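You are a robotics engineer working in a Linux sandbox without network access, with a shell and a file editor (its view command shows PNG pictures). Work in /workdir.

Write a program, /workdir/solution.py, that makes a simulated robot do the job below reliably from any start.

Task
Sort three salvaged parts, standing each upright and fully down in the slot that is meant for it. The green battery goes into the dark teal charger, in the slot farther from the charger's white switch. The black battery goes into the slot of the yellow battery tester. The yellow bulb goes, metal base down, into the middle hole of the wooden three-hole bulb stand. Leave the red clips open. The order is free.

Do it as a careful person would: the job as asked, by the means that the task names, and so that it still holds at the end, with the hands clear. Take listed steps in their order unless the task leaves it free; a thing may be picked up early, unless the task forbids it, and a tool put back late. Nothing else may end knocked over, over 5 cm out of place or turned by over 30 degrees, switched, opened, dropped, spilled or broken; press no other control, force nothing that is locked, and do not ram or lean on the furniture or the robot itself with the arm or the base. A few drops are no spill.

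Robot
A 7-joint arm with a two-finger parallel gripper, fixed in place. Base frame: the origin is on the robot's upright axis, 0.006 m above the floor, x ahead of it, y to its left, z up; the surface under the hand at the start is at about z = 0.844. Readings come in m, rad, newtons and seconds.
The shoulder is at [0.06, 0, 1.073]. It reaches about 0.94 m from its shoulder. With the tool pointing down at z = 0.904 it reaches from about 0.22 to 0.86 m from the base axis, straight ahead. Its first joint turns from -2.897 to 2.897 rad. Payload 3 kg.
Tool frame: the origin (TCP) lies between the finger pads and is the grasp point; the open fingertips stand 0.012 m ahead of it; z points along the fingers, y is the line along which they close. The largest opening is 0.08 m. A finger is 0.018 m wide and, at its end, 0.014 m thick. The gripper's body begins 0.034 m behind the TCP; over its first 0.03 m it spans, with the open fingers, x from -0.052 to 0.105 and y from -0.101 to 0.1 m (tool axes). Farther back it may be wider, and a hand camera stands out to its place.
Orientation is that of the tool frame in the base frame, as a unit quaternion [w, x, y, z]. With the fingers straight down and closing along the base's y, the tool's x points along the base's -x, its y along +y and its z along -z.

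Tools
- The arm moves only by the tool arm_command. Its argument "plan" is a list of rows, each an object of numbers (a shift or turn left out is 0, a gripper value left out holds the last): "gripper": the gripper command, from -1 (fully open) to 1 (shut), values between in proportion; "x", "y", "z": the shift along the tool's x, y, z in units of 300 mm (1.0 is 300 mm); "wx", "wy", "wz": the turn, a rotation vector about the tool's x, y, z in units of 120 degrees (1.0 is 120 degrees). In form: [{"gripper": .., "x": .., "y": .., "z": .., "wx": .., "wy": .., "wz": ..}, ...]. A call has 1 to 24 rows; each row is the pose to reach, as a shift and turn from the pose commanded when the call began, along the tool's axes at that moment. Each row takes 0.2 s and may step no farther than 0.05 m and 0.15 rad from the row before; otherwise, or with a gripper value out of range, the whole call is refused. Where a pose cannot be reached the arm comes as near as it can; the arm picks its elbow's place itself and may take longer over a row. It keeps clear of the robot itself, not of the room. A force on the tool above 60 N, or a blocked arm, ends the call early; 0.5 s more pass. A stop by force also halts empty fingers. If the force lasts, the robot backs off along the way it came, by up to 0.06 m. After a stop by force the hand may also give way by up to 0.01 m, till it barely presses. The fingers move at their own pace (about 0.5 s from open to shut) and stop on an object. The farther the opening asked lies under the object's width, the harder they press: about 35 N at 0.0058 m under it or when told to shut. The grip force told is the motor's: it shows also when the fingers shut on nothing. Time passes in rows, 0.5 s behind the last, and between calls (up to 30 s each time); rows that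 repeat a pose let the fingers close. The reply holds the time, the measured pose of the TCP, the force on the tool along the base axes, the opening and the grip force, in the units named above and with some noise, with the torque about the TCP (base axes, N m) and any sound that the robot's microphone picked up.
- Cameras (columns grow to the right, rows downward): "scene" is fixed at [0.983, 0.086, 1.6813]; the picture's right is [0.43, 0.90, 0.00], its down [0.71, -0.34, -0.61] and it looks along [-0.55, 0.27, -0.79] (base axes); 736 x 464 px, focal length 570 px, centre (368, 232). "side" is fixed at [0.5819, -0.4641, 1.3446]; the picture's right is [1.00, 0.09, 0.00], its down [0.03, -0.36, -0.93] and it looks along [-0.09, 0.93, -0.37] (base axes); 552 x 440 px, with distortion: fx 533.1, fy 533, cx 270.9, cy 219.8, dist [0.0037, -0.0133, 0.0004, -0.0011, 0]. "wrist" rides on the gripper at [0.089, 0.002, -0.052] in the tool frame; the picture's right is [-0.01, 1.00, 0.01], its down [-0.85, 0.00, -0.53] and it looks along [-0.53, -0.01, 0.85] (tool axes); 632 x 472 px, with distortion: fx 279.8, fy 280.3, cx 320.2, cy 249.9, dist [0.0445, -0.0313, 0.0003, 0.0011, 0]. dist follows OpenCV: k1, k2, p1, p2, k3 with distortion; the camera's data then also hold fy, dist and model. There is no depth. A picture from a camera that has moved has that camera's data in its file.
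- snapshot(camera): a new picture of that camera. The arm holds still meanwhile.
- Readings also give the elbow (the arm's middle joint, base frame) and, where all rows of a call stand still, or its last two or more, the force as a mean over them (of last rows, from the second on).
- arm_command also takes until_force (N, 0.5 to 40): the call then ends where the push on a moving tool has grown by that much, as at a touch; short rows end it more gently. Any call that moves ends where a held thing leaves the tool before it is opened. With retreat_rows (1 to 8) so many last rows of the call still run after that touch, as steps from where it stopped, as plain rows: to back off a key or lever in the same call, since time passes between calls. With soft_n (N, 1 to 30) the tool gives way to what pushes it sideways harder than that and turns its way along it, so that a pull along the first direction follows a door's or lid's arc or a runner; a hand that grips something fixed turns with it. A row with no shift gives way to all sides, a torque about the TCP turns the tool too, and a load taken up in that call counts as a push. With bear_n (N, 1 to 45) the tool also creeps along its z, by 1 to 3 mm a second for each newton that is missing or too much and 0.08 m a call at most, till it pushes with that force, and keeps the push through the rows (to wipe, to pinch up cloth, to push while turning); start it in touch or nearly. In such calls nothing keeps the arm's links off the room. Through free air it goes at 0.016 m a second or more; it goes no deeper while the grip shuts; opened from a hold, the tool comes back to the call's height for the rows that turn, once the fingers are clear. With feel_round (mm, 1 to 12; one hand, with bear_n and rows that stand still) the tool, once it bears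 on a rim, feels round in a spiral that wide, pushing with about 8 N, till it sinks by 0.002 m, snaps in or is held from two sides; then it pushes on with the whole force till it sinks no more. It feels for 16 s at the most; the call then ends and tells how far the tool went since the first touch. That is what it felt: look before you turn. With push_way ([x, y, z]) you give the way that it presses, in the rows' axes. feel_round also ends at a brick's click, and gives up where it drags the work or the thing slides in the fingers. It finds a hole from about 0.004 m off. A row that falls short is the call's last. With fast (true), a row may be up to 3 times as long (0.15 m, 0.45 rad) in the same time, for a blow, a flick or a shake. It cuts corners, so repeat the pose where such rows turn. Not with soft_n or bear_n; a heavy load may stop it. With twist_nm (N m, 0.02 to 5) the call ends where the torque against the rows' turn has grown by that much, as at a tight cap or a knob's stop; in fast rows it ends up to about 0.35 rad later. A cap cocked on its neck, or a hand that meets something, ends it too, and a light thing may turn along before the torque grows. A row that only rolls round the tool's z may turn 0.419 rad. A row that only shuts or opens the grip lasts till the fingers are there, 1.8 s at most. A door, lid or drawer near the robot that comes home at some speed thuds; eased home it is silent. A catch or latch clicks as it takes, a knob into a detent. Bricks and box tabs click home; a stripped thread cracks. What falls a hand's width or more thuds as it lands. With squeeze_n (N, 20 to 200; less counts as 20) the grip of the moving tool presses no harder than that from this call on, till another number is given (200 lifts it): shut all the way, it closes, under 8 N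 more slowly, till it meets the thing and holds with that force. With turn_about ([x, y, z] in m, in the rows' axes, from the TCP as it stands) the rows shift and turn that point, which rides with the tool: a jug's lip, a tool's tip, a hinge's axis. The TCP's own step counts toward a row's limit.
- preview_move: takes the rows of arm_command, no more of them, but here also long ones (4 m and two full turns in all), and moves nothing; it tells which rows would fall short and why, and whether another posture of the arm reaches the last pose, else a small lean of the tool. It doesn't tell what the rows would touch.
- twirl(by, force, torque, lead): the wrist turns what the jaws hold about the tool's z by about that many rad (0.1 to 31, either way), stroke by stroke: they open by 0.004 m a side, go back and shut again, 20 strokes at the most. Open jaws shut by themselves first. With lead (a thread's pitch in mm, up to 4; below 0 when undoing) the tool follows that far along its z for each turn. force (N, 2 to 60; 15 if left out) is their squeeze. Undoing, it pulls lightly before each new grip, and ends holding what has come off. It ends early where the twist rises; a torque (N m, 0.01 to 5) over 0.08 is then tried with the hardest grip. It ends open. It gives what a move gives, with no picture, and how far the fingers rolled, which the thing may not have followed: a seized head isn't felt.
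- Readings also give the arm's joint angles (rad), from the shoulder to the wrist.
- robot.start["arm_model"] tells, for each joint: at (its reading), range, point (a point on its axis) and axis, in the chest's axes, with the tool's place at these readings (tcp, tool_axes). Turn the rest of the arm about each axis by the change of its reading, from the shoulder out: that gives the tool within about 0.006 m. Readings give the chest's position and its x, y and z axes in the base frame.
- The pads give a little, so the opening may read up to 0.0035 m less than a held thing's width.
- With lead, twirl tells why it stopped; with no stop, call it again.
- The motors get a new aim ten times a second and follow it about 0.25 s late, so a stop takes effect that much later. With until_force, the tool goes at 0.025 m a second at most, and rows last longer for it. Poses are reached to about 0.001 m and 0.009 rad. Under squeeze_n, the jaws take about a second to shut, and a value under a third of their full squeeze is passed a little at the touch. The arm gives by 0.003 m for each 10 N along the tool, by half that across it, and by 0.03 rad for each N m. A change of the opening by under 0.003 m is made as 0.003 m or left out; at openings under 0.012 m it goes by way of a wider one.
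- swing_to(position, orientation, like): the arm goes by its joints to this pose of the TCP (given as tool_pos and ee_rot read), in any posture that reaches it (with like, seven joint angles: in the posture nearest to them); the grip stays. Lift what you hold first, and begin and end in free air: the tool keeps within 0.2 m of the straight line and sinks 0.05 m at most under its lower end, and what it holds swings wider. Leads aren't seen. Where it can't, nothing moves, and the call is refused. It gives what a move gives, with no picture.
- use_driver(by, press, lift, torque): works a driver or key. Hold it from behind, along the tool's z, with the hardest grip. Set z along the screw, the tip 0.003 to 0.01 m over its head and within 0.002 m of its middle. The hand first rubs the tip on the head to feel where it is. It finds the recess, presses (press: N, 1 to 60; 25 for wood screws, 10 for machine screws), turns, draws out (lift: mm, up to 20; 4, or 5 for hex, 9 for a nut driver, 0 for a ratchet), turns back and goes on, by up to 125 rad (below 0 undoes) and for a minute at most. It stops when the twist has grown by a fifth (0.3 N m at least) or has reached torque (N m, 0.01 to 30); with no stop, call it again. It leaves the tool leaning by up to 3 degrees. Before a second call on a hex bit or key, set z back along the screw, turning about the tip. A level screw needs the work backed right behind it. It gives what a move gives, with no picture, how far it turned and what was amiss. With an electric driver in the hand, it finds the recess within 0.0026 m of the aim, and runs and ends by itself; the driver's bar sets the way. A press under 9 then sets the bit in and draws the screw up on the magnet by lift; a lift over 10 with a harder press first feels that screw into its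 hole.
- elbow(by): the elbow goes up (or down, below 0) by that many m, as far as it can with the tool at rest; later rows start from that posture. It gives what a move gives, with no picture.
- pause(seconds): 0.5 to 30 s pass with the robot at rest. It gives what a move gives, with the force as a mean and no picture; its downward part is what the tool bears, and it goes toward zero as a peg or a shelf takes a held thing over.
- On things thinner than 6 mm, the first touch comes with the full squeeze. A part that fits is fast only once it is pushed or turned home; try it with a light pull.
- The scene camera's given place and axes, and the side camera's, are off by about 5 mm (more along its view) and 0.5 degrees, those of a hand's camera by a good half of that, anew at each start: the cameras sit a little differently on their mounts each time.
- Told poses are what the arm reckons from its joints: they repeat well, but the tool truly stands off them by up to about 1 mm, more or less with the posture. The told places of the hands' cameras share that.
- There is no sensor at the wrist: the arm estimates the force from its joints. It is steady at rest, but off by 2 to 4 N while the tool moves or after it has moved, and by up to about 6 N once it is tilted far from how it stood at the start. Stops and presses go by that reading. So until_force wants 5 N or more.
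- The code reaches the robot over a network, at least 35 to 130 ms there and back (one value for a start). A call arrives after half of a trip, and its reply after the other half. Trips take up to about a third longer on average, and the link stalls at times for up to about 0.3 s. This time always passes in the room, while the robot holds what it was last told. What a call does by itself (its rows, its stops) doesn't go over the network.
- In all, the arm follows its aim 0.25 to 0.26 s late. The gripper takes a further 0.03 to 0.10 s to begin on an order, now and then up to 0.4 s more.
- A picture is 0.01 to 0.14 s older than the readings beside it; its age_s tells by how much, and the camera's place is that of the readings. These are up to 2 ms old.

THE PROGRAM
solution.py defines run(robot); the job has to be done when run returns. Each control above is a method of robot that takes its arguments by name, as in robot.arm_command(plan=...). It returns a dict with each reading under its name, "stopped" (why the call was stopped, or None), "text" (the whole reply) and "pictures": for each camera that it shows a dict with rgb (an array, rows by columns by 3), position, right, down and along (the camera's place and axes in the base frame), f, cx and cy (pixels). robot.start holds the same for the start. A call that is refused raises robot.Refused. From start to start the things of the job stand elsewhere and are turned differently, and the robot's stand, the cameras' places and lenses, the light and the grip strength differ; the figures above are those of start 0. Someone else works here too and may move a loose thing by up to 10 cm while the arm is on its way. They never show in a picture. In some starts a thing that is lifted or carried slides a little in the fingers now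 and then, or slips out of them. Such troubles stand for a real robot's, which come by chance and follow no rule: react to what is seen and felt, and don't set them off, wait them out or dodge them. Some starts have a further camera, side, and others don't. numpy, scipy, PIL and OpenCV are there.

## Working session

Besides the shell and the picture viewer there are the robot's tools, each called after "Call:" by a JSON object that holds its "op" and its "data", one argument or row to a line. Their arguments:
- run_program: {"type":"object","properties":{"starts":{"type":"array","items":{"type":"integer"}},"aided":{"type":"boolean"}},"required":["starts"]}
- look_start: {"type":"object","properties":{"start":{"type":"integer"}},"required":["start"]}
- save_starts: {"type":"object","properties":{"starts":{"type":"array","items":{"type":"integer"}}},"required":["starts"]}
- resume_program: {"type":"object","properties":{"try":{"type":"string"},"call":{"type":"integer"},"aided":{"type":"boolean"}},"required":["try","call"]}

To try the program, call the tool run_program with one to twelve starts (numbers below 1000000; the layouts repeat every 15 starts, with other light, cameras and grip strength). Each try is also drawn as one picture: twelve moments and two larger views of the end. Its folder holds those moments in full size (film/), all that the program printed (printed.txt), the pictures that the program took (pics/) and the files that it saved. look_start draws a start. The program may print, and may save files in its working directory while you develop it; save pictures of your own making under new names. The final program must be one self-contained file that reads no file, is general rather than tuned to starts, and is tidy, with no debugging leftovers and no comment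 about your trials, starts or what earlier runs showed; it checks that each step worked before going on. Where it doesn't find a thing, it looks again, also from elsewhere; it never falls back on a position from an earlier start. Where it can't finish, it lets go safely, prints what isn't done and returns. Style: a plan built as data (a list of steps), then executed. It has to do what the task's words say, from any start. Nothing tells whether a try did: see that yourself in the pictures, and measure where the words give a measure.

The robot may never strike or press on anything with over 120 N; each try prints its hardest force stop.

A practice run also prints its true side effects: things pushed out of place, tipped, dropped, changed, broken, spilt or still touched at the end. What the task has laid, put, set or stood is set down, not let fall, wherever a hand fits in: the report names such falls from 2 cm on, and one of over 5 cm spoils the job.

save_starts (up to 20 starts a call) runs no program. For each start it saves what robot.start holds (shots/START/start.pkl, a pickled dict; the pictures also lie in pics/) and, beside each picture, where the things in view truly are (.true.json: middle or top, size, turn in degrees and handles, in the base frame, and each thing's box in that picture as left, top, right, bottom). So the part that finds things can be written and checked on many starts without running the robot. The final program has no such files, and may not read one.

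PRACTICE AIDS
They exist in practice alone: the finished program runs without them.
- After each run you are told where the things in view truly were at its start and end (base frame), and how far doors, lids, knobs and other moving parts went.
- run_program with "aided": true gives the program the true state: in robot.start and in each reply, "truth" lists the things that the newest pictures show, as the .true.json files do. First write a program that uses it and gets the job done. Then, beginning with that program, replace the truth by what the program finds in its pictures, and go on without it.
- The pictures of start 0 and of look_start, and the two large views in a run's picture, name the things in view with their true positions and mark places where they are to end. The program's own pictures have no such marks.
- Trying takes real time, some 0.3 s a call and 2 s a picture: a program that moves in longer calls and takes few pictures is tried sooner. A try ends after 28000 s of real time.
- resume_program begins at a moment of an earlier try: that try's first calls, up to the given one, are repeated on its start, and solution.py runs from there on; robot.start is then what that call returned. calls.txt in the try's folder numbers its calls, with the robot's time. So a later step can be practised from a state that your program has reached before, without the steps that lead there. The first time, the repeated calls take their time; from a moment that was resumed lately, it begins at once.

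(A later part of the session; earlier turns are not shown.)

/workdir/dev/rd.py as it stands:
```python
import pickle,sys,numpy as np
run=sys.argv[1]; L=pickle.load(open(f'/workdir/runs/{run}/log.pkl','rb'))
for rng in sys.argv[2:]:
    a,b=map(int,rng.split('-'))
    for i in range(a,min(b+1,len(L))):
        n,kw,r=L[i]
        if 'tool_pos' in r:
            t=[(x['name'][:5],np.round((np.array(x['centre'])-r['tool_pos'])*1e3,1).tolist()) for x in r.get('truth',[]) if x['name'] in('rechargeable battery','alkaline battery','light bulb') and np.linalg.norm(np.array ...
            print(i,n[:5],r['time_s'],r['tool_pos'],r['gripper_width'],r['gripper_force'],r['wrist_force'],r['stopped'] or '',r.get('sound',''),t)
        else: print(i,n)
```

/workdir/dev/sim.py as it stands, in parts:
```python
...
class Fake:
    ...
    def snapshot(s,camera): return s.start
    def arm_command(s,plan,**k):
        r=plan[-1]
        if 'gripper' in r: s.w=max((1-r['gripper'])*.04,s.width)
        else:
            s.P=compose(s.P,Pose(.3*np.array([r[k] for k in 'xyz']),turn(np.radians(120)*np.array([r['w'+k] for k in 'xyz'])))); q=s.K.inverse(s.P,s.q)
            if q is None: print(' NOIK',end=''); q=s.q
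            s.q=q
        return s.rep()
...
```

Call:
{"op": "run_program", "data": {
  "starts": [107,109,110,111,112,113,114,115],
  "aided": true
}}

```text
start 107: the program ran to its end; ended at 337 s after 201 calls; force stops 0; side effects: none; picture: runs/024_start107/film.png
truly, at the start (base frame, m): rechargeable battery middle [0.299, 0.562, 0.883], turned -74.0 degrees; left charger slot top [0.432, 0.803, 0.888], turned -42.0 degrees; alkaline battery middle [0.359, 0.588, 0.883], turned -137.0 degrees; battery tester slot top [0.369, 0.321, 0.882], turned -31.0 degrees; light bulb middle [0.717, 0.544, 0.947], turned -42.0 degrees; middle bulb stand hole top [0.479, 0.433, 0.865], turned -48.0 degrees; battery tester clip middle [0.38, 0.34, 0.95], turned to 100.0 degrees (shut 0.0, open 100.0); light bulb middle [0.523, 0.384, 0.919], turned -48.0 degrees; battery tester button middle [0.33, 0.256, 0.885], slid to -0.0 (shut 0.0, open 0.003); battery tester middle [0.351, 0.29, 0.893], turned -31.0 degrees; game disc middle [0.616, 0.284, 0.876], turned -42.0 degrees; disc rest middle [0.616, 0.284, 0.865], turned -42.0 degrees; light bulb middle [0.434, 0.482, 0.919], turned -48.0 degrees; game disc middle [0.73, 0.18, 0.876], turned 8.0 degrees; bulb stand middle [0.479, 0.433, 0.871], turned -48.0 degrees; disc rest middle [0.73, 0.18, 0.865], turned -42.0 degrees
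truly, at the end (base frame, m): rechargeable battery middle [0.432, 0.803, 0.914], turned -61.0 degrees; left charger slot top [0.432, 0.803, 0.888], turned -42.0 degrees; alkaline battery middle [0.37, 0.323, 0.907], turned -92.0 degrees; battery tester slot top [0.369, 0.321, 0.882], turned -31.0 degrees; light bulb middle [0.478, 0.432, 0.919], turned 144.0 degrees; middle bulb stand hole top [0.479, 0.433, 0.865], turned -48.0 degrees; battery tester clip middle [0.38, 0.34, 0.95], turned to 100.0 degrees (shut 0.0, open 100.0); battery tester button middle [0.33, 0.256, 0.885], slid to -0.0 (shut 0.0, open 0.003); light bulb middle [0.434, 0.482, 0.919], turned -48.0 degrees; battery tester middle [0.351, 0.29, 0.893], turned -31.0 degrees; light bulb middle [0.523, 0.384, 0.919], turned -48.0 degrees; bulb stand middle [0.479, 0.433, 0.871], turned -48.0 degrees; battery tray middle [0.269, 0.596, 0.864], turned -36.0 degrees
truly, parts that move: battery tester clip turns from 0 (shut) to 100 (open) degrees: 100 at the start, 100 to 100 on the way, 100 at the end; battery tester button slides from 0 (shut) to 3 (open) mm: -0 at the start, -0 to -0 on the way, -0 at the end; top left bench drawer slides from 0 (shut) to 560 (open) mm: 0 at the start, 0 to 0 on the way, 0 at the end; battery charger switch turns from -12 (shut) to 12 (open) degrees: -12 at the start, -12 to -12 on the way, -12 at the end; right charger clip turns from 0 (shut) to 100 (open) degrees: 100 at the start, 100 to 100 on the way, 100 at the end; left charger clip turns from 0 (shut) to 100 (open) degrees: 100 at the start, 100 to 100 on the way, 100 at the end; blue cabinet drawer in the fifth row and first col slides from 0 (shut) to 95 (open) mm: 0 at the start, 0 to 0 on the way, 0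 at the end; bulb tester switch turns from -12 (shut) to 12 (open) degrees: -12 at the start, -12 to -12 on the way, -12 at the end
Trying again: standing the green battery in the charger, as it slid in the fingers.
Trying again: standing the green battery in the charger, as it slid in the fingers.

start 109: the program ran to its end; ended at 236 s after 138 calls; force stops 0; side effects: none; picture: runs/024_start109/film.png
truly, at the start (base frame, m): rechargeable battery middle [0.57, 0.282, 0.879], turned 52.0 degrees; left charger slot top [0.85, 0.259, 0.884], turned -87.0 degrees; alkaline battery middle [0.548, 0.162, 0.879], turned 83.0 degrees; battery tester slot top [0.454, -0.044, 0.878], turned -86.0 degrees; light bulb middle [0.867, -0.126, 0.943], turned -87.0 degrees; middle bulb stand hole top [0.628, -0.018, 0.861], turned -95.0 degrees; battery tester clip middle [0.476, -0.043, 0.946], turned to 100.0 degrees (shut 0.0, open 100.0); light bulb middle [0.622, -0.084, 0.915], turned -95.0 degrees; battery tester button middle [0.378, -0.05, 0.881], slid to -0.0 (shut 0.0, open 0.003); battery tester middle [0.418, -0.047, 0.889], turned -86.0 degrees; game disc middle [0.612, -0.237, 0.872], turned -87.0 degrees; disc rest middle [0.612, -0.237, 0.861], turned -87.0 degrees; light bulb middle [0.634, 0.047, 0.915], turned -95.0 degrees; bulb stand middle [0.628, -0.018, 0.867], turned -95.0 degrees; game disc middle [0.618, -0.392, 0.872], turned -37.0 degrees; disc rest middle [0.618, -0.392, 0.861], turned -87.0 degrees
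truly, at the end (base frame, m): rechargeable battery middle [0.85, 0.258, 0.909], turned 40.0 degrees; left charger slot top [0.85, 0.259, 0.884], turned -87.0 degrees; alkaline battery middle [0.455, -0.044, 0.903], turned 76.0 degrees; battery tester slot top [0.454, -0.044, 0.878], turned -86.0 degrees; light bulb middle [0.627, -0.019, 0.915], turned 93.0 degrees; middle bulb stand hole top [0.628, -0.018, 0.861], turned -95.0 degrees; battery tester clip middle [0.476, -0.043, 0.946], turned to 100.0 degrees (shut 0.0, open 100.0); light bulb middle [0.634, 0.047, 0.915], turned -95.0 degrees; battery tester button middle [0.378, -0.05, 0.881], slid to -0.0 (shut 0.0, open 0.003); battery tester middle [0.418, -0.047, 0.889], turned -86.0 degrees; light bulb middle [0.622, -0.084, 0.915], turned -95.0 degrees; battery tray middle [0.592, 0.222, 0.86], turned -91.0 degrees; bulb stand middle [0.628, -0.018, 0.867], turned -95.0 degrees; used battery box middle [0.713, 0.308, 0.884], turned -87.0 degrees
truly, parts that move: battery tester clip turns from 0 (shut) to 100 (open) degrees: 100 at the start, 100 to 100 on the way, 100 at the end; battery tester button slides from 0 (shut) to 3 (open) mm: -0 at the start, -0 to -0 on the way, -0 at the end; top left bench drawer slides from 0 (shut) to 560 (open) mm: 0 at the start, 0 to 0 on the way, 0 at the end; battery charger switch turns from -12 (shut) to 12 (open) degrees: -12 at the start, -12 to -12 on the way, -12 at the end; right charger clip turns from 0 (shut) to 100 (open) degrees: 100 at the start, 100 to 100 on the way, 100 at the end; left charger clip turns from 0 (shut) to 100 (open) degrees: 100 at the start, 100 to 100 on the way, 100 at the end; blue cabinet drawer in the fifth row and first col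 slides from 0 (shut) to 95 (open) mm: 0 at the start, 0 to 0 on the way, 0 at the end; bulb tester switch turns from -12 (shut) to 12 (open) degrees: -12 at the start, -12 to -12 on the way, -12 at the end

start 110: the program ran to its end; ended at 268 s after 156 calls; force stops 0; side effects: none; picture: runs/024_start110/film.png
truly, at the start (base frame, m): rechargeable battery middle [0.489, -0.308, 0.886], turned -58.0 degrees; left charger slot top [0.689, -0.529, 0.89], turned -137.0 degrees; alkaline battery middle [0.524, -0.252, 0.886], turned -169.0 degrees; battery tester slot top [0.226, -0.413, 0.884], turned -124.0 degrees; light bulb middle [0.406, -0.79, 0.949], turned -137.0 degrees; middle bulb stand hole top [0.337, -0.539, 0.868], turned -140.0 degrees; battery tester clip middle [0.243, -0.425, 0.953], turned to 100.0 degrees (shut 0.0, open 100.0); light bulb middle [0.286, -0.581, 0.921], turned -140.0 degrees; game disc middle [0.156, -0.666, 0.878], turned -137.0 degrees; battery tester button middle [0.163, -0.37, 0.887], slid to -0.0 (shut 0.0, open 0.003); disc rest middle [0.156, -0.666, 0.867], turned -137.0 degrees; battery tester middle [0.196, -0.393, 0.895], turned -124.0 degrees; game disc middle [0.042, -0.77, 0.878], turned -87.0 degrees; disc rest middle [0.042, -0.77, 0.867], turned -137.0 degrees; light bulb middle [0.388, -0.496, 0.921], turned -140.0 degrees; bulb stand middle [0.337, -0.539, 0.873], turned -140.0 degrees
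truly, at the end (base frame, m): rechargeable battery middle [0.689, -0.53, 0.916], turned -57.0 degrees; left charger slot top [0.689, -0.529, 0.89], turned -137.0 degrees; alkaline battery middle [0.225, -0.413, 0.911], turned -156.0 degrees; battery tester slot top [0.226, -0.413, 0.884], turned -124.0 degrees; light bulb middle [0.337, -0.539, 0.921], turned 47.0 degrees; middle bulb stand hole top [0.337, -0.539, 0.868], turned -140.0 degrees; battery tester clip middle [0.243, -0.425, 0.953], turned to 100.0 degrees (shut 0.0, open 100.0); light bulb middle [0.388, -0.496, 0.921], turned -140.0 degrees; battery tray middle [0.504, -0.353, 0.866], turned -131.0 degrees; battery tester button middle [0.163, -0.37, 0.888], slid to -0.0 (shut 0.0, open 0.003); battery tester middle [0.196, -0.393, 0.895], turned -124.0 degrees; light bulb middle [0.286, -0.581, 0.921], turned -140.0 degrees; bulb stand middle [0.337, -0.539, 0.873], turned -140.0 degrees; used battery box middle [0.638, -0.393, 0.892], turned -137.0 degrees
truly, parts that move: battery tester clip turns from 0 (shut) to 100 (open) degrees: 100 at the start, 100 to 100 on the way, 100 at the end; battery tester button slides from 0 (shut) to 3 (open) mm: -0 at the start, -0 to -0 on the way, -0 at the end; top left bench drawer slides from 0 (shut) to 560 (open) mm: 0 at the start, 0 to 0 on the way, 0 at the end; battery charger switch turns from -12 (shut) to 12 (open) degrees: -12 at the start, -12 to -12 on the way, -12 at the end; right charger clip turns from 0 (shut) to 100 (open) degrees: 100 at the start, 100 to 100 on the way, 100 at the end; left charger clip turns from 0 (shut) to 100 (open) degrees: 100 at the start, 100 to 100 on the way, 100 at the end; blue cabinet drawer in the fifth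 row and first col slides from 0 (shut) to 95 (open) mm: 0 at the start, 0 to 0 on the way, 0 at the end; bulb tester switch turns from -12 (shut) to 12 (open) degrees: -12 at the start, -12 to -12 on the way, -12 at the end

start 111: the program ran to its end; ended at 704 s after 448 calls; force stops 0; side effects: tester was pushed out of place; picture: runs/024_start111/film.png
truly, at the start (base frame, m): rechargeable battery middle [0.621, 0.236, 0.876], turned 73.0 degrees; left charger slot top [0.857, 0.325, 0.881], turned -88.0 degrees; alkaline battery middle [0.559, 0.332, 0.876], turned 104.0 degrees; battery tester slot top [0.449, 0.037, 0.875], turned -81.0 degrees; light bulb middle [0.868, -0.06, 0.94], turned -88.0 degrees; middle bulb stand hole top [0.617, 0.044, 0.858], turned -71.0 degrees; battery tester clip middle [0.47, 0.04, 0.943], turned to 100.0 degrees (shut 0.0, open 100.0); light bulb middle [0.596, 0.107, 0.912], turned -71.0 degrees; battery tray middle [0.6, 0.292, 0.857], turned -80.0 degrees; battery tester button middle [0.374, 0.025, 0.878], slid to -0.0 (shut 0.0, open 0.003); battery tester middle [0.413, 0.031, 0.886], turned -81.0 degrees; used battery box middle [0.72, 0.376, 0.883], turned -88.0 degrees; bulb stand middle [0.617, 0.044, 0.864], turned -71.0 degrees
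truly, at the end (base frame, m): rechargeable battery middle [0.858, 0.325, 0.906], turned 110.0 degrees; left charger slot top [0.857, 0.325, 0.881], turned -88.0 degrees; alkaline battery middle [0.611, 0.341, 0.915], turned 90.0 degrees; battery tester slot top [0.614, 0.342, 0.882], turned -76.0 degrees; light bulb middle [0.617, 0.044, 0.912], turned -61.0 degrees; middle bulb stand hole top [0.617, 0.044, 0.858], turned -71.0 degrees; light bulb middle [0.596, 0.107, 0.912], turned -71.0 degrees; battery tester button middle [0.541, 0.324, 0.896], slid to -0.0 (shut 0.0, open 0.003); battery tester clip middle [0.644, 0.35, 0.946], turned to 100.0 degrees (shut 0.0, open 100.0); battery tester middle [0.581, 0.334, 0.898], turned -76.0 degrees; battery tray middle [0.593, 0.292, 0.857], turned -79.0 degrees; light bulb middle [0.638, -0.018, 0.912], turned -71.0 degrees; bulb stand middle [0.617, 0.044, 0.864], turned -71.0 degrees; used battery box middle [0.72, 0.376, 0.883], turned -88.0 degrees
truly, parts that move: battery tester clip turns from 0 (shut) to 100 (open) degrees: 100 at the start, 100 to 100 on the way, 100 at the end; battery tester button slides from 0 (shut) to 3 (open) mm: -0 at the start, -0 to -0 on the way, -0 at the end; top left bench drawer slides from 0 (shut) to 560 (open) mm: 0 at the start, 0 to 0 on the way, 0 at the end; battery charger switch turns from -12 (shut) to 12 (open) degrees: -12 at the start, -12 to -12 on the way, -12 at the end; right charger clip turns from 0 (shut) to 100 (open) degrees: 100 at the start, 100 to 100 on the way, 100 at the end; left charger clip turns from 0 (shut) to 100 (open) degrees: 100 at the start, 100 to 100 on the way, 100 at the end; blue cabinet drawer in the fifth row and first col slides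 from 0 (shut) to 95 (open) mm: 0 at the start, 0 to 0 on the way, 0 at the end; bulb tester switch turns from -12 (shut) to 12 (open) degrees: -12 at the start, -12 to -12 on the way, -12 at the end
Trying again: standing the black battery in the tester, as it met the rim of the slot.
Trying again: standing the black battery in the tester, as the tester was not found.
Trying again: standing the black battery in the tester, as the tester was not found.
Trying again: standing the black battery in the tester, as the tester was not found.
Trying again: standing the black battery in the tester, as the tester was not found.
Trying again: standing the black battery in the tester, as the tester was not found.
Trying again: standing the black battery in the tester, as the tester was not found.
Trying again: standing the black battery in the tester, as the tester was not found.
Trying again: standing the black battery in the tester, as the tester was not found.
Not done: standing the black battery in the tester, as the tester was not found.
Trying again: standing the green battery in the charger, as a move ended early (stopped in row 4: the force on the tool changed by as much as was asked; the commanded pose now lies on the row's line, as far along as the tool got).

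start 112: the program ran to its end; ended at 245 s after 143 calls; force stops 0; side effects: none; picture: runs/024_start112/film.png
truly, at the start (base frame, m): rechargeable battery middle [0.653, -0.171, 0.885], turned 95.0 degrees; left charger slot top [0.772, -0.386, 0.889], turned -136.0 degrees; alkaline battery middle [0.531, -0.179, 0.885], turned 24.0 degrees; battery tester slot top [0.28, -0.289, 0.883], turned -137.0 degrees; light bulb middle [0.496, -0.654, 0.948], turned -136.0 degrees; middle bulb stand hole top [0.399, -0.408, 0.867], turned -135.0 degrees; battery tray middle [0.569, -0.219, 0.865], turned -126.0 degrees; used battery box middle [0.717, -0.251, 0.891], turned -136.0 degrees; light bulb middle [0.446, -0.361, 0.92], turned -135.0 degrees; battery tester clip middle [0.295, -0.305, 0.951], turned to 100.0 degrees (shut 0.0, open 100.0)
truly, at the end (base frame, m): rechargeable battery middle [0.773, -0.386, 0.915], turned 76.0 degrees; left charger slot top [0.772, -0.386, 0.889], turned -136.0 degrees; alkaline battery middle [0.28, -0.29, 0.909], turned 10.0 degrees; battery tester slot top [0.28, -0.289, 0.883], turned -137.0 degrees; light bulb middle [0.398, -0.407, 0.92], turned 67.0 degrees; middle bulb stand hole top [0.399, -0.408, 0.867], turned -135.0 degrees; battery tester clip middle [0.295, -0.305, 0.952], turned to 100.0 degrees (shut 0.0, open 100.0); light bulb middle [0.446, -0.361, 0.92], turned -135.0 degrees; battery tray middle [0.569, -0.219, 0.865], turned -126.0 degrees; battery tester button middle [0.229, -0.233, 0.886], slid to -0.0 (shut 0.0, open 0.003); battery tester middle [0.256, -0.263, 0.894], turned -137.0 degrees; light bulb middle [0.352, -0.454, 0.92], turned -135.0 degrees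; bulb stand middle [0.399, -0.408, 0.872], turned -135.0 degrees; used battery box middle [0.717, -0.251, 0.891], turned -136.0 degrees; spare drawer knob middle [0.714, -0.54, 1.186], turned -71.0 degrees; battery charger switch middle [0.698, -0.446, 0.896], turned to -12.0 degrees (shut -12.0, open 12.0)
truly, parts that move: battery tester clip turns from 0 (shut) to 100 (open) degrees: 100 at the start, 100 to 100 on the way, 100 at the end; battery tester button slides from 0 (shut) to 3 (open) mm: -0 at the start, -0 to -0 on the way, -0 at the end; battery charger switch turns from -12 (shut) to 12 (open) degrees: -12 at the start, -12 to -12 on the way, -12 at the end; right charger clip turns from 0 (shut) to 100 (open) degrees: 100 at the start, 100 to 100 on the way, 100 at the end; left charger clip turns from 0 (shut) to 100 (open) degrees: 100 at the start, 100 to 100 on the way, 100 at the end; blue cabinet drawer in the fifth row and first col slides from 0 (shut) to 95 (open) mm: 0 at the start, 0 to 0 on the way, 0 at the end; bulb tester switch turns from -12 (shut) to 12 (open) degrees: -12 at the start, -12 to -12 on the way, -12 at the end; blue cabinet drawer in the fifth row and fifth col slides from 0 (shut) to 95 (open) mm: 0 at the start, 0 to 0 on the way, 0 at the end

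start 113: the program ran to its end; ended at 299 s after 185 calls; force stops 0; side effects: none; picture: runs/024_start113/film.png
truly, at the start (base frame, m): rechargeable battery middle [0.539, 0.123, 0.889], turned -13.0 degrees; left charger slot top [0.801, 0.274, 0.893], turned -83.0 degrees; alkaline battery middle [0.513, 0.237, 0.889], turned -87.0 degrees; battery tester slot top [0.432, -0.063, 0.887], turned -83.0 degrees; light bulb middle [0.846, -0.108, 0.952], turned -83.0 degrees; middle bulb stand hole top [0.59, -0.036, 0.871], turned -78.0 degrees; battery tester clip middle [0.453, -0.06, 0.956], turned to 100.0 degrees (shut 0.0, open 100.0); battery tester button middle [0.357, -0.072, 0.89], slid to -0.0 (shut 0.0, open 0.003); battery tester middle [0.396, -0.067, 0.898], turned -83.0 degrees; light bulb middle [0.604, -0.101, 0.924], turned -78.0 degrees; light bulb middle [0.576, 0.028, 0.924], turned -78.0 degrees; game disc middle [0.6, -0.238, 0.882], turned -83.0 degrees; bulb stand middle [0.59, -0.036, 0.876], turned -78.0 degrees; disc rest middle [0.6, -0.238, 0.87], turned -83.0 degrees; game disc middle [0.618, -0.392, 0.882], turned -33.0 degrees; disc rest middle [0.618, -0.392, 0.87], turned -83.0 degrees
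truly, at the end (base frame, m): rechargeable battery middle [0.801, 0.274, 0.919], turned 12.0 degrees; left charger slot top [0.801, 0.274, 0.893], turned -83.0 degrees; alkaline battery middle [0.433, -0.063, 0.913], turned -105.0 degrees; battery tester slot top [0.432, -0.063, 0.887], turned -83.0 degrees; light bulb middle [0.589, -0.038, 0.924], turned 121.0 degrees; middle bulb stand hole top [0.59, -0.036, 0.871], turned -78.0 degrees; light bulb middle [0.576, 0.028, 0.924], turned -78.0 degrees; battery tester clip middle [0.453, -0.06, 0.956], turned to 100.0 degrees (shut 0.0, open 100.0); battery tray middle [0.56, 0.212, 0.869], turned -69.0 degrees; light bulb middle [0.604, -0.101, 0.924], turned -78.0 degrees; battery tester button middle [0.357, -0.072, 0.891], slid to -0.0 (shut 0.0, open 0.003); battery tester middle [0.396, -0.067, 0.898], turned -83.0 degrees; bulb stand middle [0.59, -0.036, 0.876], turned -78.0 degrees; used battery box middle [0.66, 0.313, 0.896], turned -83.0 degrees; right charger clip middle [0.827, 0.237, 0.962], turned to 100.0 degrees (shut 0.0, open 100.0); battery charger switch middle [0.804, 0.179, 0.9], turned to -12.0 degrees (shut -12.0, open 12.0)
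truly, parts that move: battery tester clip turns from 0 (shut) to 100 (open) degrees: 100 at the start, 100 to 100 on the way, 100 at the end; battery tester button slides from 0 (shut) to 3 (open) mm: -0 at the start, -0 to -0 on the way, -0 at the end; right charger clip turns from 0 (shut) to 100 (open) degrees: 100 at the start, 100 to 100 on the way, 100 at the end; left charger clip turns from 0 (shut) to 100 (open) degrees: 100 at the start, 100 to 100 on the way, 100 at the end; battery charger switch turns from -12 (shut) to 12 (open) degrees: -12 at the start, -12 to -12 on the way, -12 at the end; top left bench drawer slides from 0 (shut) to 560 (open) mm: 0 at the start, 0 to 0 on the way, 0 at the end; blue cabinet drawer in the fifth row and first col slides from 0 (shut) to 95 (open) mm: 0 at the start, 0 to 0 on the way, 0 at the end; bulb tester switch turns from -12 (shut) to 12 (open) degrees: -12 at the start, -12 to -12 on the way, -12 at the end
Trying again: standing the green battery in the charger, as there is no room to press it home.

start 114: the program ran to its end; ended at 279 s after 159 calls; force stops 0; side effects: none; picture: runs/024_start114/film.png
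truly, at the start (base frame, m): rechargeable battery middle [0.442, 0.438, 0.888], turned 24.0 degrees; left charger slot top [0.643, 0.6, 0.893], turned -51.0 degrees; alkaline battery middle [0.516, 0.395, 0.888], turned -47.0 degrees; battery tester slot top [0.51, 0.137, 0.887], turned -37.0 degrees; light bulb middle [0.887, 0.303, 0.952], turned -51.0 degrees; middle bulb stand hole top [0.641, 0.238, 0.87], turned -63.0 degrees; battery tester clip middle [0.523, 0.155, 0.955], turned to 100.0 degrees (shut 0.0, open 100.0); battery tester button middle [0.465, 0.076, 0.89], slid to -0.0 (shut 0.0, open 0.003); battery tester middle [0.489, 0.109, 0.898], turned -37.0 degrees; light bulb middle [0.67, 0.179, 0.924], turned -63.0 degrees; light bulb middle [0.611, 0.297, 0.924], turned -63.0 degrees; bulb stand middle [0.641, 0.238, 0.876], turned -63.0 degrees; game disc middle [0.75, 0.061, 0.881], turned -51.0 degrees; battery tray middle [0.457, 0.417, 0.869], turned -57.0 degrees; disc rest middle [0.75, 0.061, 0.869], turned -51.0 degrees
truly, at the end (base frame, m): rechargeable battery middle [0.643, 0.601, 0.918], turned 27.0 degrees; left charger slot top [0.643, 0.6, 0.893], turned -51.0 degrees; alkaline battery middle [0.511, 0.138, 0.912], turned -10.0 degrees; battery tester slot top [0.51, 0.137, 0.887], turned -37.0 degrees; light bulb middle [0.641, 0.239, 0.924], turned 132.0 degrees; middle bulb stand hole top [0.641, 0.238, 0.87], turned -63.0 degrees; battery tester clip middle [0.523, 0.155, 0.955], turned to 100.0 degrees (shut 0.0, open 100.0); light bulb middle [0.611, 0.297, 0.924], turned -63.0 degrees; battery tray middle [0.457, 0.417, 0.869], turned -57.0 degrees; battery tester button middle [0.465, 0.076, 0.89], slid to -0.0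 (shut 0.0, open 0.003); battery tester middle [0.489, 0.109, 0.898], turned -37.0 degrees; light bulb middle [0.67, 0.179, 0.924], turned -63.0 degrees; bulb stand middle [0.641, 0.238, 0.876], turned -63.0 degrees; used battery box middle [0.503, 0.557, 0.895], turned -51.0 degrees
truly, parts that move: battery tester clip turns from 0 (shut) to 100 (open) degrees: 100 at the start, 100 to 100 on the way, 100 at the end; battery tester button slides from 0 (shut) to 3 (open) mm: -0 at the start, -0 to -0 on the way, -0 at the end; battery charger switch turns from -12 (shut) to 12 (open) degrees: -12 at the start, -12 to -12 on the way, -12 at the end; right charger clip turns from 0 (shut) to 100 (open) degrees: 100 at the start, 100 to 100 on the way, 100 at the end; left charger clip turns from 0 (shut) to 100 (open) degrees: 100 at the start, 100 to 100 on the way, 100 at the end; blue cabinet drawer in the fifth row and first col slides from 0 (shut) to 95 (open) mm: 0 at the start, 0 to 0 on the way, 0 at the end; bulb tester switch turns from -12 (shut) to 12 (open) degrees: -12 at the start, -12 to -12 on the way, -12 at the end; blue cabinet drawer in the fifth row and fifth col slides from 0 (shut) to 95 (open) mm: 0 at the start, 0 to 0 on the way, -0 at the end

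start 115: the program ran to its end; ended at 253 s after 151 calls; force stops 0; side effects: none; picture: runs/024_start115/film.png
truly, at the start (base frame, m): rechargeable battery middle [0.584, -0.036, 0.879], turned 119.0 degrees; left charger slot top [0.832, 0.047, 0.884], turned -93.0 degrees; alkaline battery middle [0.584, 0.113, 0.879], turned -35.0 degrees; battery tester slot top [0.421, -0.217, 0.878], turned -81.0 degrees; light bulb middle [0.814, -0.338, 0.943], turned -93.0 degrees; middle bulb stand hole top [0.58, -0.224, 0.861], turned -75.0 degrees; battery tester clip middle [0.442, -0.213, 0.946], turned to 100.0 degrees (shut 0.0, open 100.0); battery tray middle [0.573, 0.042, 0.86], turned -80.0 degrees; light bulb middle [0.563, -0.161, 0.915], turned -75.0 degrees; battery tester button middle [0.346, -0.229, 0.881], slid to -0.0 (shut 0.0, open 0.003); battery tester middle [0.385, -0.223, 0.889], turned -81.0 degrees
truly, at the end (base frame, m): rechargeable battery middle [0.833, 0.046, 0.909], turned 153.0 degrees; left charger slot top [0.832, 0.047, 0.884], turned -93.0 degrees; alkaline battery middle [0.421, -0.217, 0.903], turned -20.0 degrees; battery tester slot top [0.421, -0.217, 0.878], turned -81.0 degrees; light bulb middle [0.579, -0.225, 0.915], turned -57.0 degrees; middle bulb stand hole top [0.58, -0.224, 0.861], turned -75.0 degrees; light bulb middle [0.563, -0.161, 0.915], turned -75.0 degrees; battery tester clip middle [0.442, -0.213, 0.946], turned to 100.0 degrees (shut 0.0, open 100.0); battery tray middle [0.573, 0.042, 0.86], turned -80.0 degrees; battery tester middle [0.385, -0.223, 0.889], turned -81.0 degrees; used battery box middle [0.7, 0.108, 0.887], turned -93.0 degrees; battery tester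 button middle [0.346, -0.229, 0.881], slid to -0.0 (shut 0.0, open 0.003); light bulb middle [0.597, -0.288, 0.915], turned -75.0 degrees; bulb stand middle [0.58, -0.224, 0.867], turned -75.0 degrees; right charger clip middle [0.852, 0.006, 0.952], turned to 100.0 degrees (shut 0.0, open 100.0); spare drawer knob middle [0.895, -0.106, 1.181], turned -28.0 degrees
truly, parts that move: battery tester clip turns from 0 (shut) to 100 (open) degrees: 100 at the start, 100 to 100 on the way, 100 at the end; battery tester button slides from 0 (shut) to 3 (open) mm: -0 at the start, -0 to -0 on the way, -0 at the end; right charger clip turns from 0 (shut) to 100 (open) degrees: 100 at the start, 100 to 100 on the way, 100 at the end; left charger clip turns from 0 (shut) to 100 (open) degrees: 100 at the start, 100 to 100 on the way, 100 at the end; top left bench drawer slides from 0 (shut) to 560 (open) mm: 0 at the start, 0 to 0 on the way, 0 at the end; battery charger switch turns from -12 (shut) to 12 (open) degrees: -12 at the start, -12 to -12 on the way, -12 at the end; blue cabinet drawer in the fifth row and first col slides from 0 (shut) to 95 (open) mm: 0 at the start, 0 to 0 on the way, 0 at the end; bulb tester switch turns from -12 (shut) to 12 (open) degrees: -12 at the start, -12 to -12 on the way, -12 at the end
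```

```bash
cd /workdir/dev; for s in 111 110; do echo == $s; awk '/STEP choose_grip \(.black/{p=1} p' ../runs/024_start$s/notes.txt | grep -v "travel\|look \|candidates\|colour" | cut -c1-150 | head -24; done; echo == 113; awk '/STEP insert \(.green/{p=1} p' ../runs/024_start113/notes.txt | grep -v "travel\|look \|candidates\|colour" | cut -c1-150
```

```text
== 111
[79] STEP choose_grip ('black battery', 'tester')
[79] grip [10.  0.  0.] 0.47 pick yaw -11
[79] STEP grasp ('black battery', 'tester')
[82] measure black battery 1 [0.559 0.332 0.893] moved [ 0.1 -0.  -0.9] support 0.88  ERR [ 0.3 -0.1 -0.1]
[84] measure black battery 1 [0.558 0.332 0.893] moved [-0.8 -0.2 -1.1] support 0.72  ERR [-0.5 -0.3 -0.3]
[85] STEP lift ('black battery', 'tester')
[87] in hand [ 2.2 -0.  -4.5] [ 0.  -0.7] support 0.81 ERR [-0.6  0.5 -0.6]
[87] in hand [ 1.3 -0.  -4.1] [ 0.  -2.6] support 0.84 ERR [-1.9 -0.1 -1.1]
[88] STEP carry ('black battery', 'tester')
[90] in hand [ 1.  -0.2 -4.1] [-0.   0.3] support 0.88 ERR [-1.9 -0.2 -1. ]
[90] measure tester 1 [0.449 0.037 0.875] moved [-0.   0.1 -0.3] support 0.99  ERR [-0.1 -0.1  0.2]
[90] STEP insert ('black battery', 'tester')
[93] short 9.9 True [0.9 1.6 2.5] TRUE OFFSET [ 0.  0. 36.] tilt 3
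[97] TROUBLE it met the rim of the slot
[97] STEP carry ('black battery', 'tester')
[100] measure tester 1 [0.447 0.039 0.876] moved [-1.9  2.4  0. ] support 0.03  ERR [  4.  -56.9 -49.4]
[105] measure tester 2 [0.445 0.039 0.878] moved [-3.8  1.8  2.7] support 0.00  ERR [ 63.1 -67.4 -59.7]
[126] TROUBLE the tester was not found
[126] STEP carry ('black battery', 'tester')
[132] measure tester 1 [0.451 0.041 0.873] moved [ 2.2  4.6 -2.5] support 0.06  ERR [  5.2 -55.7 -52. ]
[137] measure tester 2 [0.451 0.037 0.875] moved [ 1.6  0.2 -0.7] support 0.00  ERR [ 65.6 -67.  -64.2]
[158] TROUBLE the tester was not found
[158] STEP carry ('black battery', 'tester')
[164] measure tester 1 [0.448 0.038 0.876] moved [-0.7  0.8  0. ] support 0.04  ERR [  1.3 -59.5 -49.4]
== 110
[77] STEP choose_grip ('black battery', 'tester')
[77] grip [13.   0.   7.5] 0.32 pick yaw -11
[77] STEP grasp ('black battery', 'tester')
[80] measure black battery 1 [ 0.524 -0.252  0.904] moved [ 0.6 -0.2  1.7] support 0.76  ERR [0.1 0.2 0.9]
[82] measure black battery 1 [ 0.523 -0.252  0.902] moved [-0.   0.1  0.3] support 0.77  ERR [-0.5  0.4 -0.5]
[83] STEP lift ('black battery', 'tester')
[85] in hand [ 3.2  0.1 -5.4] [ 0.  -0.8] support 0.84 ERR [-0.7  0.8 -0.3]
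[85] in hand [ 3.4  0.1 -5.5] [ 0.  -1.1] support 0.88 ERR [-0.7  0.8 -0.1]
[86] STEP carry ('black battery', 'tester')
[93] in hand [ 3.2  0.3 -5.5] [0.  0.3] support 0.93 ERR [-0.3  0.2 -0.3]
[93] measure tester 1 [ 0.226 -0.413  0.885] moved [ 0.3 -0.2  0.3] support 0.97  ERR [-0.3 -0.2  0.8]
[93] STEP insert ('black battery', 'tester')
[96] short 1.4 False [0.  0.3 2.9] TRUE OFFSET [-1.  0. 27.] tilt 1
[96] STEP release ('black battery', 'tester')
[98] STEP inspect ('black battery', 'tester')
[110] measure black battery 2 [ 0.225 -0.413  0.928] moved [-0.  -0.2  1.3] support 0.75  ERR [ 0.4 -0.2 -0. ]
[110] measure black battery 2 [ 0.225 -0.413  0.928] moved [-0.  -0.2 -3.7] support 0.77  ERR [ 0.4 -0.2 -0. ]
[110] measure black battery 2 [ 0.224 -0.417  0.94 ] moved [-1.5 -3.7  1.7] support 0.36  ERR [-1.1 -3.8 12.4]
[110] height 1.3
[110] STEP clear_hand ('green battery', 'charger')
[110] STEP find_holder ('green battery', 'charger')
[121] measure charger 2 [ 0.689 -0.529  0.89 ] moved [-0.2  0.2 -0.7] support 0.89  ERR [0.  0.2 0.4]
[121] measure charger 2 [ 0.689 -0.529  0.89 ] moved [ 0.9  2.7 -0.4] support 0.89  ERR [0.  0.2 0.4]
[121] STEP find_part ('green battery', 'charger')
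== 113
[134] STEP insert ('green battery', 'charger')
[137] short 2.1 True [ 0.3 -0.7  0.3] TRUE OFFSET [ 1.  0. 30.] tilt 1
[137] STEP release ('green battery', 'charger')
[139] STEP inspect ('green battery', 'charger')
[146] measure green battery 2 [0.802 0.274 0.94 ] moved [1.3 0.4 4.4] support 0.85  ERR [ 0.1  0.3 -0.1]
[146] measure green battery 2 [0.802 0.274 0.94 ] moved [ 1.3  0.4 -0.6] support 0.84  ERR [ 0.1  0.4 -0. ]
[146] measure green battery 2 [0.802 0.274 0.94 ] moved [ 1.3  0.4 -7.5] support 0.85  ERR [0.1 0.4 0. ]
[146] height 4.4
[147] TROUBLE there is no room to press it home
[147] STEP inspect ('green battery', 'charger')
[157] measure green battery 2 [0.802 0.275 0.939] moved [1.2 0.6 3.9] support 0.87  ERR [ 0.1  0.6 -0.6]
[157] measure green battery 2 [0.802 0.275 0.939] moved [ 1.2  0.6 -1.1] support 0.85  ERR [ 0.   0.6 -0.5]
[157] measure green battery 2 [0.802 0.275 0.939] moved [ 1.2  0.6 -8.1] support 0.85  ERR [ 0.   0.6 -0.5]
[157] height 3.9
[163] press [ 0.642  0.031 -0.1  ] [-1.7 -1.3  6.2]
[164] press [ 1.042  0.031 -0.3  ] [-1.8 -1.9 11.4]
[165] press [ 1.042  0.531 -3.9  ] [-2.2 -2.2 11.9]
[166] press [ 0.942  0.431 -3.9  ] [-2.8 -2.6 16.8]
[167] press [ 0.842  0.431 -3.9  ] [-4.3 -3.1 22.1]
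[168] press [ 0.842  0.431 -4.   ] [-5.5 -3.7 27.4]
[169] press [ 0.942  0.531 -3.9  ] [-6.8 -4.1 33.2]
[170] press [ 1.242  0.831 -3.9  ] [-7.5 -4.2 38.5]
[171] press [ 1.842  1.231 -3.7  ] [-8.1 -4.8 43.7]
[172] press [ 1.842  1.331 -3.7  ] [-8.5 -5.3 49.2]
[182] measure green battery 2 [0.801 0.275 0.935] moved [ 0.4  0.6 -0.1] support 0.82  ERR [ 0.2  0.6 -0.6]
[182] measure green battery 2 [0.801 0.275 0.935] moved [ 0.4  0.6 -5.1] support 0.82  ERR [ 0.2  0.6 -0.6]
[182] measure green battery 2 [0.8   0.27  0.949] moved [-1.1 -3.8  2. ] support 0.34  ERR [-1.3 -3.8 13.6]
[182] STEP withdraw ()
cpu 89.4
```

```bash
cd /workdir; python3 dev/rd.py 024_start111 91-97 | sed 's/stopped in row.*got/STOP/' | cut -c1-140; sed -n 90,94p runs/024_start111/calls.txt | cut -c1-100
cat > solution.py <<'EOF'
import numpy as np
from scipy.spatial.transform import Rotation
def run(robot):
    r = robot.start; w, x, y, z = r["ee_rot"]; R = Rotation.from_quat([x, y, z, w]).as_matrix()
    def go(dz):
        s = R.T @ [0, 0, dz] / 0.3
        r = robot.arm_command(plan=[dict(x=s[0], y=s[1], z=s[2])] * 2)
        T = {t["name"]: np.array(t.get("centre") or t["top"]) for t in robot.snapshot(camera="wrist")["truth"]}
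        print(r["tool_pos"][2], r["wrist_force"], ((T["alkaline battery"] - T["battery tester slot"]) * 1e3).round(), T["battery tester slot"][2])
        return r
    go(-0.011)
    for k in range(20):
        if go(-0.002)["wrist_force"][2] > 35: break
EOF
```

```text
91 arm_c 172.5 [0.4489, 0.0366, 0.9499] 0.0138 63.4 [0.3, 2.7, 0.2]   [('alkal', [2.1, 0.4, -11.9])]
92 arm_c 174.9 [0.4492, 0.0361, 0.9232] 0.0138 63.5 [0.9, 1.6, 2.5] STOP  [('alkal', [1.8, -0.1, -12.2])]
93 snapshot
94 arm_c 175.7 [0.4487, 0.0361, 0.9283] 0.0138 64.1 [1.5, 0.7, -1.5]   [('alkal', [2.3, -0.1, -11.3])]
95 arm_c 176.5 [0.4491, 0.0363, 0.9439] 0.0138 64.2 [0.2, -0.6, -2.3]   [('alkal', [1.9, -0.3, -11.9])]
96 arm_c 177.7 [0.4403, 0.0346, 0.9835] 0.0138 64.3 [2.4, 1.4, -1.1]   [('alkal', [2.7, 0.4, -11.5])]
97 snapshot
90 169.9 s snapshot
91 172.5 s arm_command
92 174.9 s arm_command
93 175.0 s snapshot
94 175.7 s arm_command
```

Call:
{"op": "resume_program", "data": {
  "try": "024_start111",
  "call": 91,
  "aided": true
}}

```text
start 111: the program ran to its end; ended at 194 s after 42 calls; force stops 0; side effects: cell black is still touched; picture: runs/025_start111/film.png
truly, at the start (base frame, m): rechargeable battery middle [0.621, 0.236, 0.876], turned 73.0 degrees; left charger slot top [0.857, 0.325, 0.881], turned -88.0 degrees; alkaline battery middle [0.559, 0.332, 0.876], turned 104.0 degrees; battery tester slot top [0.449, 0.037, 0.875], turned -81.0 degrees; light bulb middle [0.868, -0.06, 0.94], turned -88.0 degrees; middle bulb stand hole top [0.617, 0.044, 0.858], turned -71.0 degrees; battery tester clip middle [0.47, 0.04, 0.943], turned to 100.0 degrees (shut 0.0, open 100.0); light bulb middle [0.596, 0.107, 0.912], turned -71.0 degrees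; battery tray middle [0.6, 0.292, 0.857], turned -80.0 degrees; battery tester button middle [0.374, 0.025, 0.878], slid to -0.0 (shut 0.0, open 0.003); battery tester middle [0.413, 0.031, 0.886], turned -81.0 degrees; used battery box middle [0.72, 0.376, 0.883], turned -88.0 degrees; bulb stand middle [0.617, 0.044, 0.864], turned -71.0 degrees
truly, at the end (base frame, m): rechargeable battery middle [0.621, 0.236, 0.876], turned 73.0 degrees; left charger slot top [0.857, 0.325, 0.881], turned -88.0 degrees; alkaline battery middle [0.453, 0.037, 0.9], turned 87.0 degrees; battery tester slot top [0.453, 0.037, 0.875], turned -82.0 degrees; light bulb middle [0.617, 0.044, 0.912], turned -61.0 degrees; middle bulb stand hole top [0.617, 0.044, 0.858], turned -71.0 degrees; battery tester clip middle [0.474, 0.04, 0.943], turned to 100.0 degrees (shut 0.0, open 100.0); battery tester middle [0.417, 0.032, 0.886], turned -82.0 degrees; battery tester button middle [0.377, 0.026, 0.878], slid to -0.0 (shut 0.0, open 0.003); light bulb middle [0.596, 0.107, 0.912], turned -71.0 degrees; bulb stand middle [0.617, 0.044, 0.864], turned -71.0 degrees; light bulb middle [0.638, -0.018, 0.912], turned -71.0 degrees; game disc middle [0.612, -0.168, 0.869], turned -88.0 degrees; disc rest middle [0.612, -0.168, 0.858], turned -88.0 degrees; battery tray middle [0.6, 0.292, 0.857], turned -80.0 degrees; top left bench drawer middle [0.585, 0.182, 0.681], slid to 0.0 (shut 0.0, open 0.56)
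truly, parts that move: battery tester clip turns from 0 (shut) to 100 (open) degrees: 100 at the start, 100 to 100 on the way, 100 at the end; battery tester button slides from 0 (shut) to 3 (open) mm: -0 at the start, -0 to -0 on the way, -0 at the end; top left bench drawer slides from 0 (shut) to 560 (open) mm: 0 at the start, 0 to 0 on the way, 0 at the end; battery charger switch turns from -12 (shut) to 12 (open) degrees: -12 at the start, -12 to -12 on the way, -12 at the end; right charger clip turns from 0 (shut) to 100 (open) degrees: 100 at the start, 100 to 100 on the way, 100 at the end; left charger clip turns from 0 (shut) to 100 (open) degrees: 100 at the start, 100 to 100 on the way, 100 at the end; blue cabinet drawer in the fifth row and first col slides from 0 (shut) to 95 (open) mm: 0 at the start, 0 to 0 on the way, 0 at the end; bulb tester switch turns from -12 (shut) to 12 (open) degrees: -12 at the start, -12 to -12 on the way, -12 at the end
0.939 [0.3, 1.4, 1.1] [ 2.  0. 52.] 0.875
0.9372 [0.4, 1.8, 1.6] [ 2.  0. 50.] 0.875
0.9351 [-0.2, 1.0, 1.7] [ 2.  0. 48.] 0.875
0.9328 [-0.5, 0.2, 1.0] [ 2.  0. 46.] 0.875
0.9307 [-0.6, 0.6, 0.9] [ 1.  1. 44.] 0.875
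0.9286 [-0.7, 0.8, 1.5] [ 1.  1. 42.] 0.875
0.9272 [-1.1, 0.3, 1.1] [ 1.  1. 41.] 0.875
0.9251 [-0.4, 0.1, 1.0] [ 1.  1. 38.] 0.875
0.9228 [0.1, 0.4, 1.5] [ 1.  1. 36.] 0.875
0.9213 [0.3, 0.2, 3.7] [ 1.  0. 35.] 0.875
0.9213 [-1.2, -0.1, 7.6] [ 1.  0. 35.] 0.875
0.9213 [-2.6, -0.2, 12.5] [ 1.  0. 35.] 0.875
0.9212 [-3.3, -0.6, 17.1] [ 0.  1. 35.] 0.875
0.9213 [-4.1, -2.0, 23.8] [ 0.  1. 35.] 0.875
0.9212 [-4.7, -2.0, 26.4] [ 0.  0. 35.] 0.875
0.9204 [-5.7, -2.1, 30.2] [ 0.  0. 34.] 0.875
0.9182 [-6.2, -2.0, 30.0] [ 0.  0. 32.] 0.875
0.9167 [-4.9, -1.6, 30.2] [ 0.  0. 30.] 0.875
0.9135 [-3.7, -1.7, 29.3] [ 0.  0. 27.] 0.875
0.9122 [-4.0, -0.1, 29.2] [ 0.  0. 26.] 0.875
0.9119 [-3.0, -0.9, 34.0] [ 0.  0. 25.] 0.875
```

```bash
cd /workdir; for d in runs/0{09,10,11,12,13,14,15,16,18,19,20,22,23,24}_*; do awk -v d=$d '/STEP/{s=$0} s~/insert/ && /short/ {split(s,a,"\047"); if ($3>0.9) printf "%s %s %s %s %s%s%s;  ", substr(d,6), substr(a[2],1,5), $3, $4, $(NF-2), $(NF-1), $NF}' $d/notes.txt 2>/dev/null; done; echo; grep -h "height" runs/0{19,20,23,24}_*/notes.txt | awk '{printf "%s ", $3}'
```

```text
009_start0 yello 17.32742969307932 [-1. [-1.1.10.7];  009_start9 black 7.518956332548732 [-1.9 [-1.9-1.3-1.2];  009_start9 yello 2.216910192402888 [-2.5 [-2.5-2.1.7];  010_start0 green 11.1 [-2.1 25.]tilt0;  010_start0 black 10.0 [-1.9 26.]tilt1;  011_start47 green 14.4 [-1.7 41.]tilt0;  012_start49 yello 18.6 [-1.2 75.]tilt11;  012_start49 yello 20.5 [-0.4 75.]tilt16;  012_start49 yello 20.1 [-0.9 75.]tilt16;  012_start49 yello 20.6 [-0.4 75.]tilt16;  012_start49 yello 20.6 [-1.2 75.]tilt16;  012_start49 yello 19.5 [ 74.]tilt16;  012_start49 yello 20.4 [-0.9 75.]tilt16;  012_start49 yello 20.4 [-0.2 75.]tilt16;  012_start49 yello 20.5 [ 75.]tilt16;  012_start49 yello 20.0 [-0.8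 75.]tilt16;  012_start49 yello 20.5 [ 75.]tilt16;  012_start49 yello 20.9 [-0.7 75.]tilt16;  012_start49 yello 20.2 [-0.2 75.]tilt16;  012_start49 yello 20.6 [ 75.]tilt16;  012_start49 yello 20.6 [-0.2 75.]tilt16;  012_start49 yello 18.0 [-1. 75.]tilt15;  012_start49 yello 17.4 [ 75.]tilt15;  012_start49 yello 17.8 [ 75.]tilt15;  012_start49 yello 17.7 [1. 75.]tilt15;  012_start49 yello 17.9 [-0.2 75.]tilt15;  012_start49 yello 18.2 [ 75.]tilt15;  012_start49 yello 17.9 [ 75.]tilt15;  012_start49 yello 19.2 [ 75.]tilt14;  012_start49 yello 18.4 [-0.4 74.]tilt14;  012_start49 yello 18.9 [-1.3 75.]tilt14;  012_start49 yello 19.5 [-1. 75.]tilt14;  012_start49 yello 19.7 [ 75.]tilt14;  012_start49 yello 19.5 [-0.3 75.]tilt14;  012_start49 yello 18.9 [-0.7 75.]tilt14;  012_start49 yello 20.1 [-0.4 75.]tilt14;  012_start49 yello 19.5 [ 74.]tilt14;  012_start49 yello 20.0 [-0.1 75.]tilt14;  012_start49 yello 20.6 [ 75.]tilt14;  012_start49 yello 20.5 [ 75.]tilt14;  012_start49 yello 20.5 [ 75.]tilt14;  012_start49 yello 20.1 [ 75.]tilt14;  013_start2 black 3.4 False 29.]tilt1;  013_start49 yello 17.5 True 71.]tilt5;  013_start49 black 2.7 False 29.]tilt1;  013_start49 green 2.7 False 28.]tilt0;  013_start56 black 3.2 False 28.]tilt1;  013_start56 green 4.0 False 29.]tilt1;  016_start55 green 1.5 False 26.]tilt0;  016_start57 black 1.1 False 26.]tilt1;  018_start60 black 17.5 False 46.]tilt4;  019_start100 black 1.1 False 26.]tilt0;  019_start60 black 1.0 False 27.]tilt1;  020_start105 black 1.0 False 27.]tilt1;  020_start106 green 5.6 True 33.]tilt1;  022_start107 yello 16.8 True 70.]tilt4;  022_start107 green 4.8 False 31.]tilt1;  024_start110 black 1.4 False 27.]tilt1;  024_start111 black 9.9 True 36.]tilt3;  024_start113 green 2.1 True 30.]tilt1;  
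-0.4 0.6 0.1 -0.3 -0.1 -0.9 0.2 -0.5 -0.4 0.3 -0.2 -0.4 0.4 0.0 -0.0 -0.7 0.1 -0.3 4.0 4.0 4.0 4.0 -0.4 4.0 4.0 4.0 4.0 4.0 0.3 -0.0 -1.0 -0.7 -0.4 -0.2 0.6 -0.0 -0.5 0.2 -0.4 1.3 -0.0 -0.3 0.2 0.5 -0.8 -0.8 -0.8 -0.2 4.4 3.9 -0.7 0.1 -0.1 -0.4 -0.5 -0.3 
```

```bash
cd /workdir; grep -B12 "short 17.5" runs/018_start60/notes.txt | grep -v "travel\|look " | cut -c1-140;  grep -B12 "short 4.8" runs/022_start107/notes.txt | grep -v "travel\|look " | cut -c1-140
```

```text
[256] measure black battery 1 [0.24  0.363 0.879] moved [-2.8 -0.1  3.6] support 0.69  ERR [-3.2 -0.1 -6.6]
[258] measure black battery 1 [0.244 0.363 0.877] moved [ 1.2 -0.1  1.1] support 0.71  ERR [ 0.8 -0.1 -9.1]
[260] STEP lift ('black battery', 'tester')
[262] in hand [  6.6  -0.  -14.3] [ 0.  -1.9] support 0.54 ERR [ -1.1  -0.  -10.3]
[262] in hand [  8.4  -0.1 -21.9] [-0.  -2.9] support 0.59 ERR [-1.8  0.1 -2.6]
[262] in hand [  8.3   0.  -20.2] [-0.  -5.3] support 0.64 ERR [-2.1 -0.  -4.1]
[263] STEP carry ('black battery', 'tester')
[267] in hand [  8.7   0.  -20.7] [-0.  -0.1] support 0.61 ERR [-1.5 -1.  -4.3]
[267] in hand [  8.5  -0.1 -21.5] [-0.   1.3] support 0.71 ERR [-1.6 -1.  -3.6]
[267] measure tester 1 [0.508 0.187 0.874] moved [0.5 0.9 1.4] support 0.92  ERR [0.7 1.  1.9]
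[267] STEP insert ('black battery', 'tester')
[270] short 17.5 False [-0.9  1.3 -0.2] TRUE OFFSET [ 2.  1. 46.] tilt 4
[1073] STEP grasp ('green battery', 'charger')
[1077] measure green battery 1 [0.273 0.563 0.902] moved [ 0.4 -0.3  2.4] support 0.95  ERR [-0.3 -0.2  2.7]
[1079] measure green battery 1 [0.272 0.563 0.899] moved [-0.5 -0.4 -1.1] support 0.74  ERR [-1.3 -0.3 -0.9]
[1080] STEP lift ('green battery', 'charger')
[1082] in hand [ 4.5  0.3 -4.8] [ 0.  -0.4] support 0.84 ERR [-0.8  0.  -0.2]
[1083] STEP carry ('green battery', 'charger')
[1087] in hand [ 4.2  0.2 -3.8] [-0.   0.6] support 0.80 ERR [-0.6 -0.8 -0.5]
[1087] in hand [ 4.8  0.3 -4. ] [-0.1 -0.6] support 0.84 ERR [-0.5 -0.8  0. ]
[1087] measure charger 1 [0.432 0.802 0.888] moved [-0.1  0.1 -0.2] support 0.86  ERR [-0.2 -0.7  0. ]
[1087] STEP insert ('green battery', 'charger')
[1090] short 4.8 False [-0.5 -3.4  5.2] TRUE OFFSET [ 1.  0. 31.] tilt 1
```

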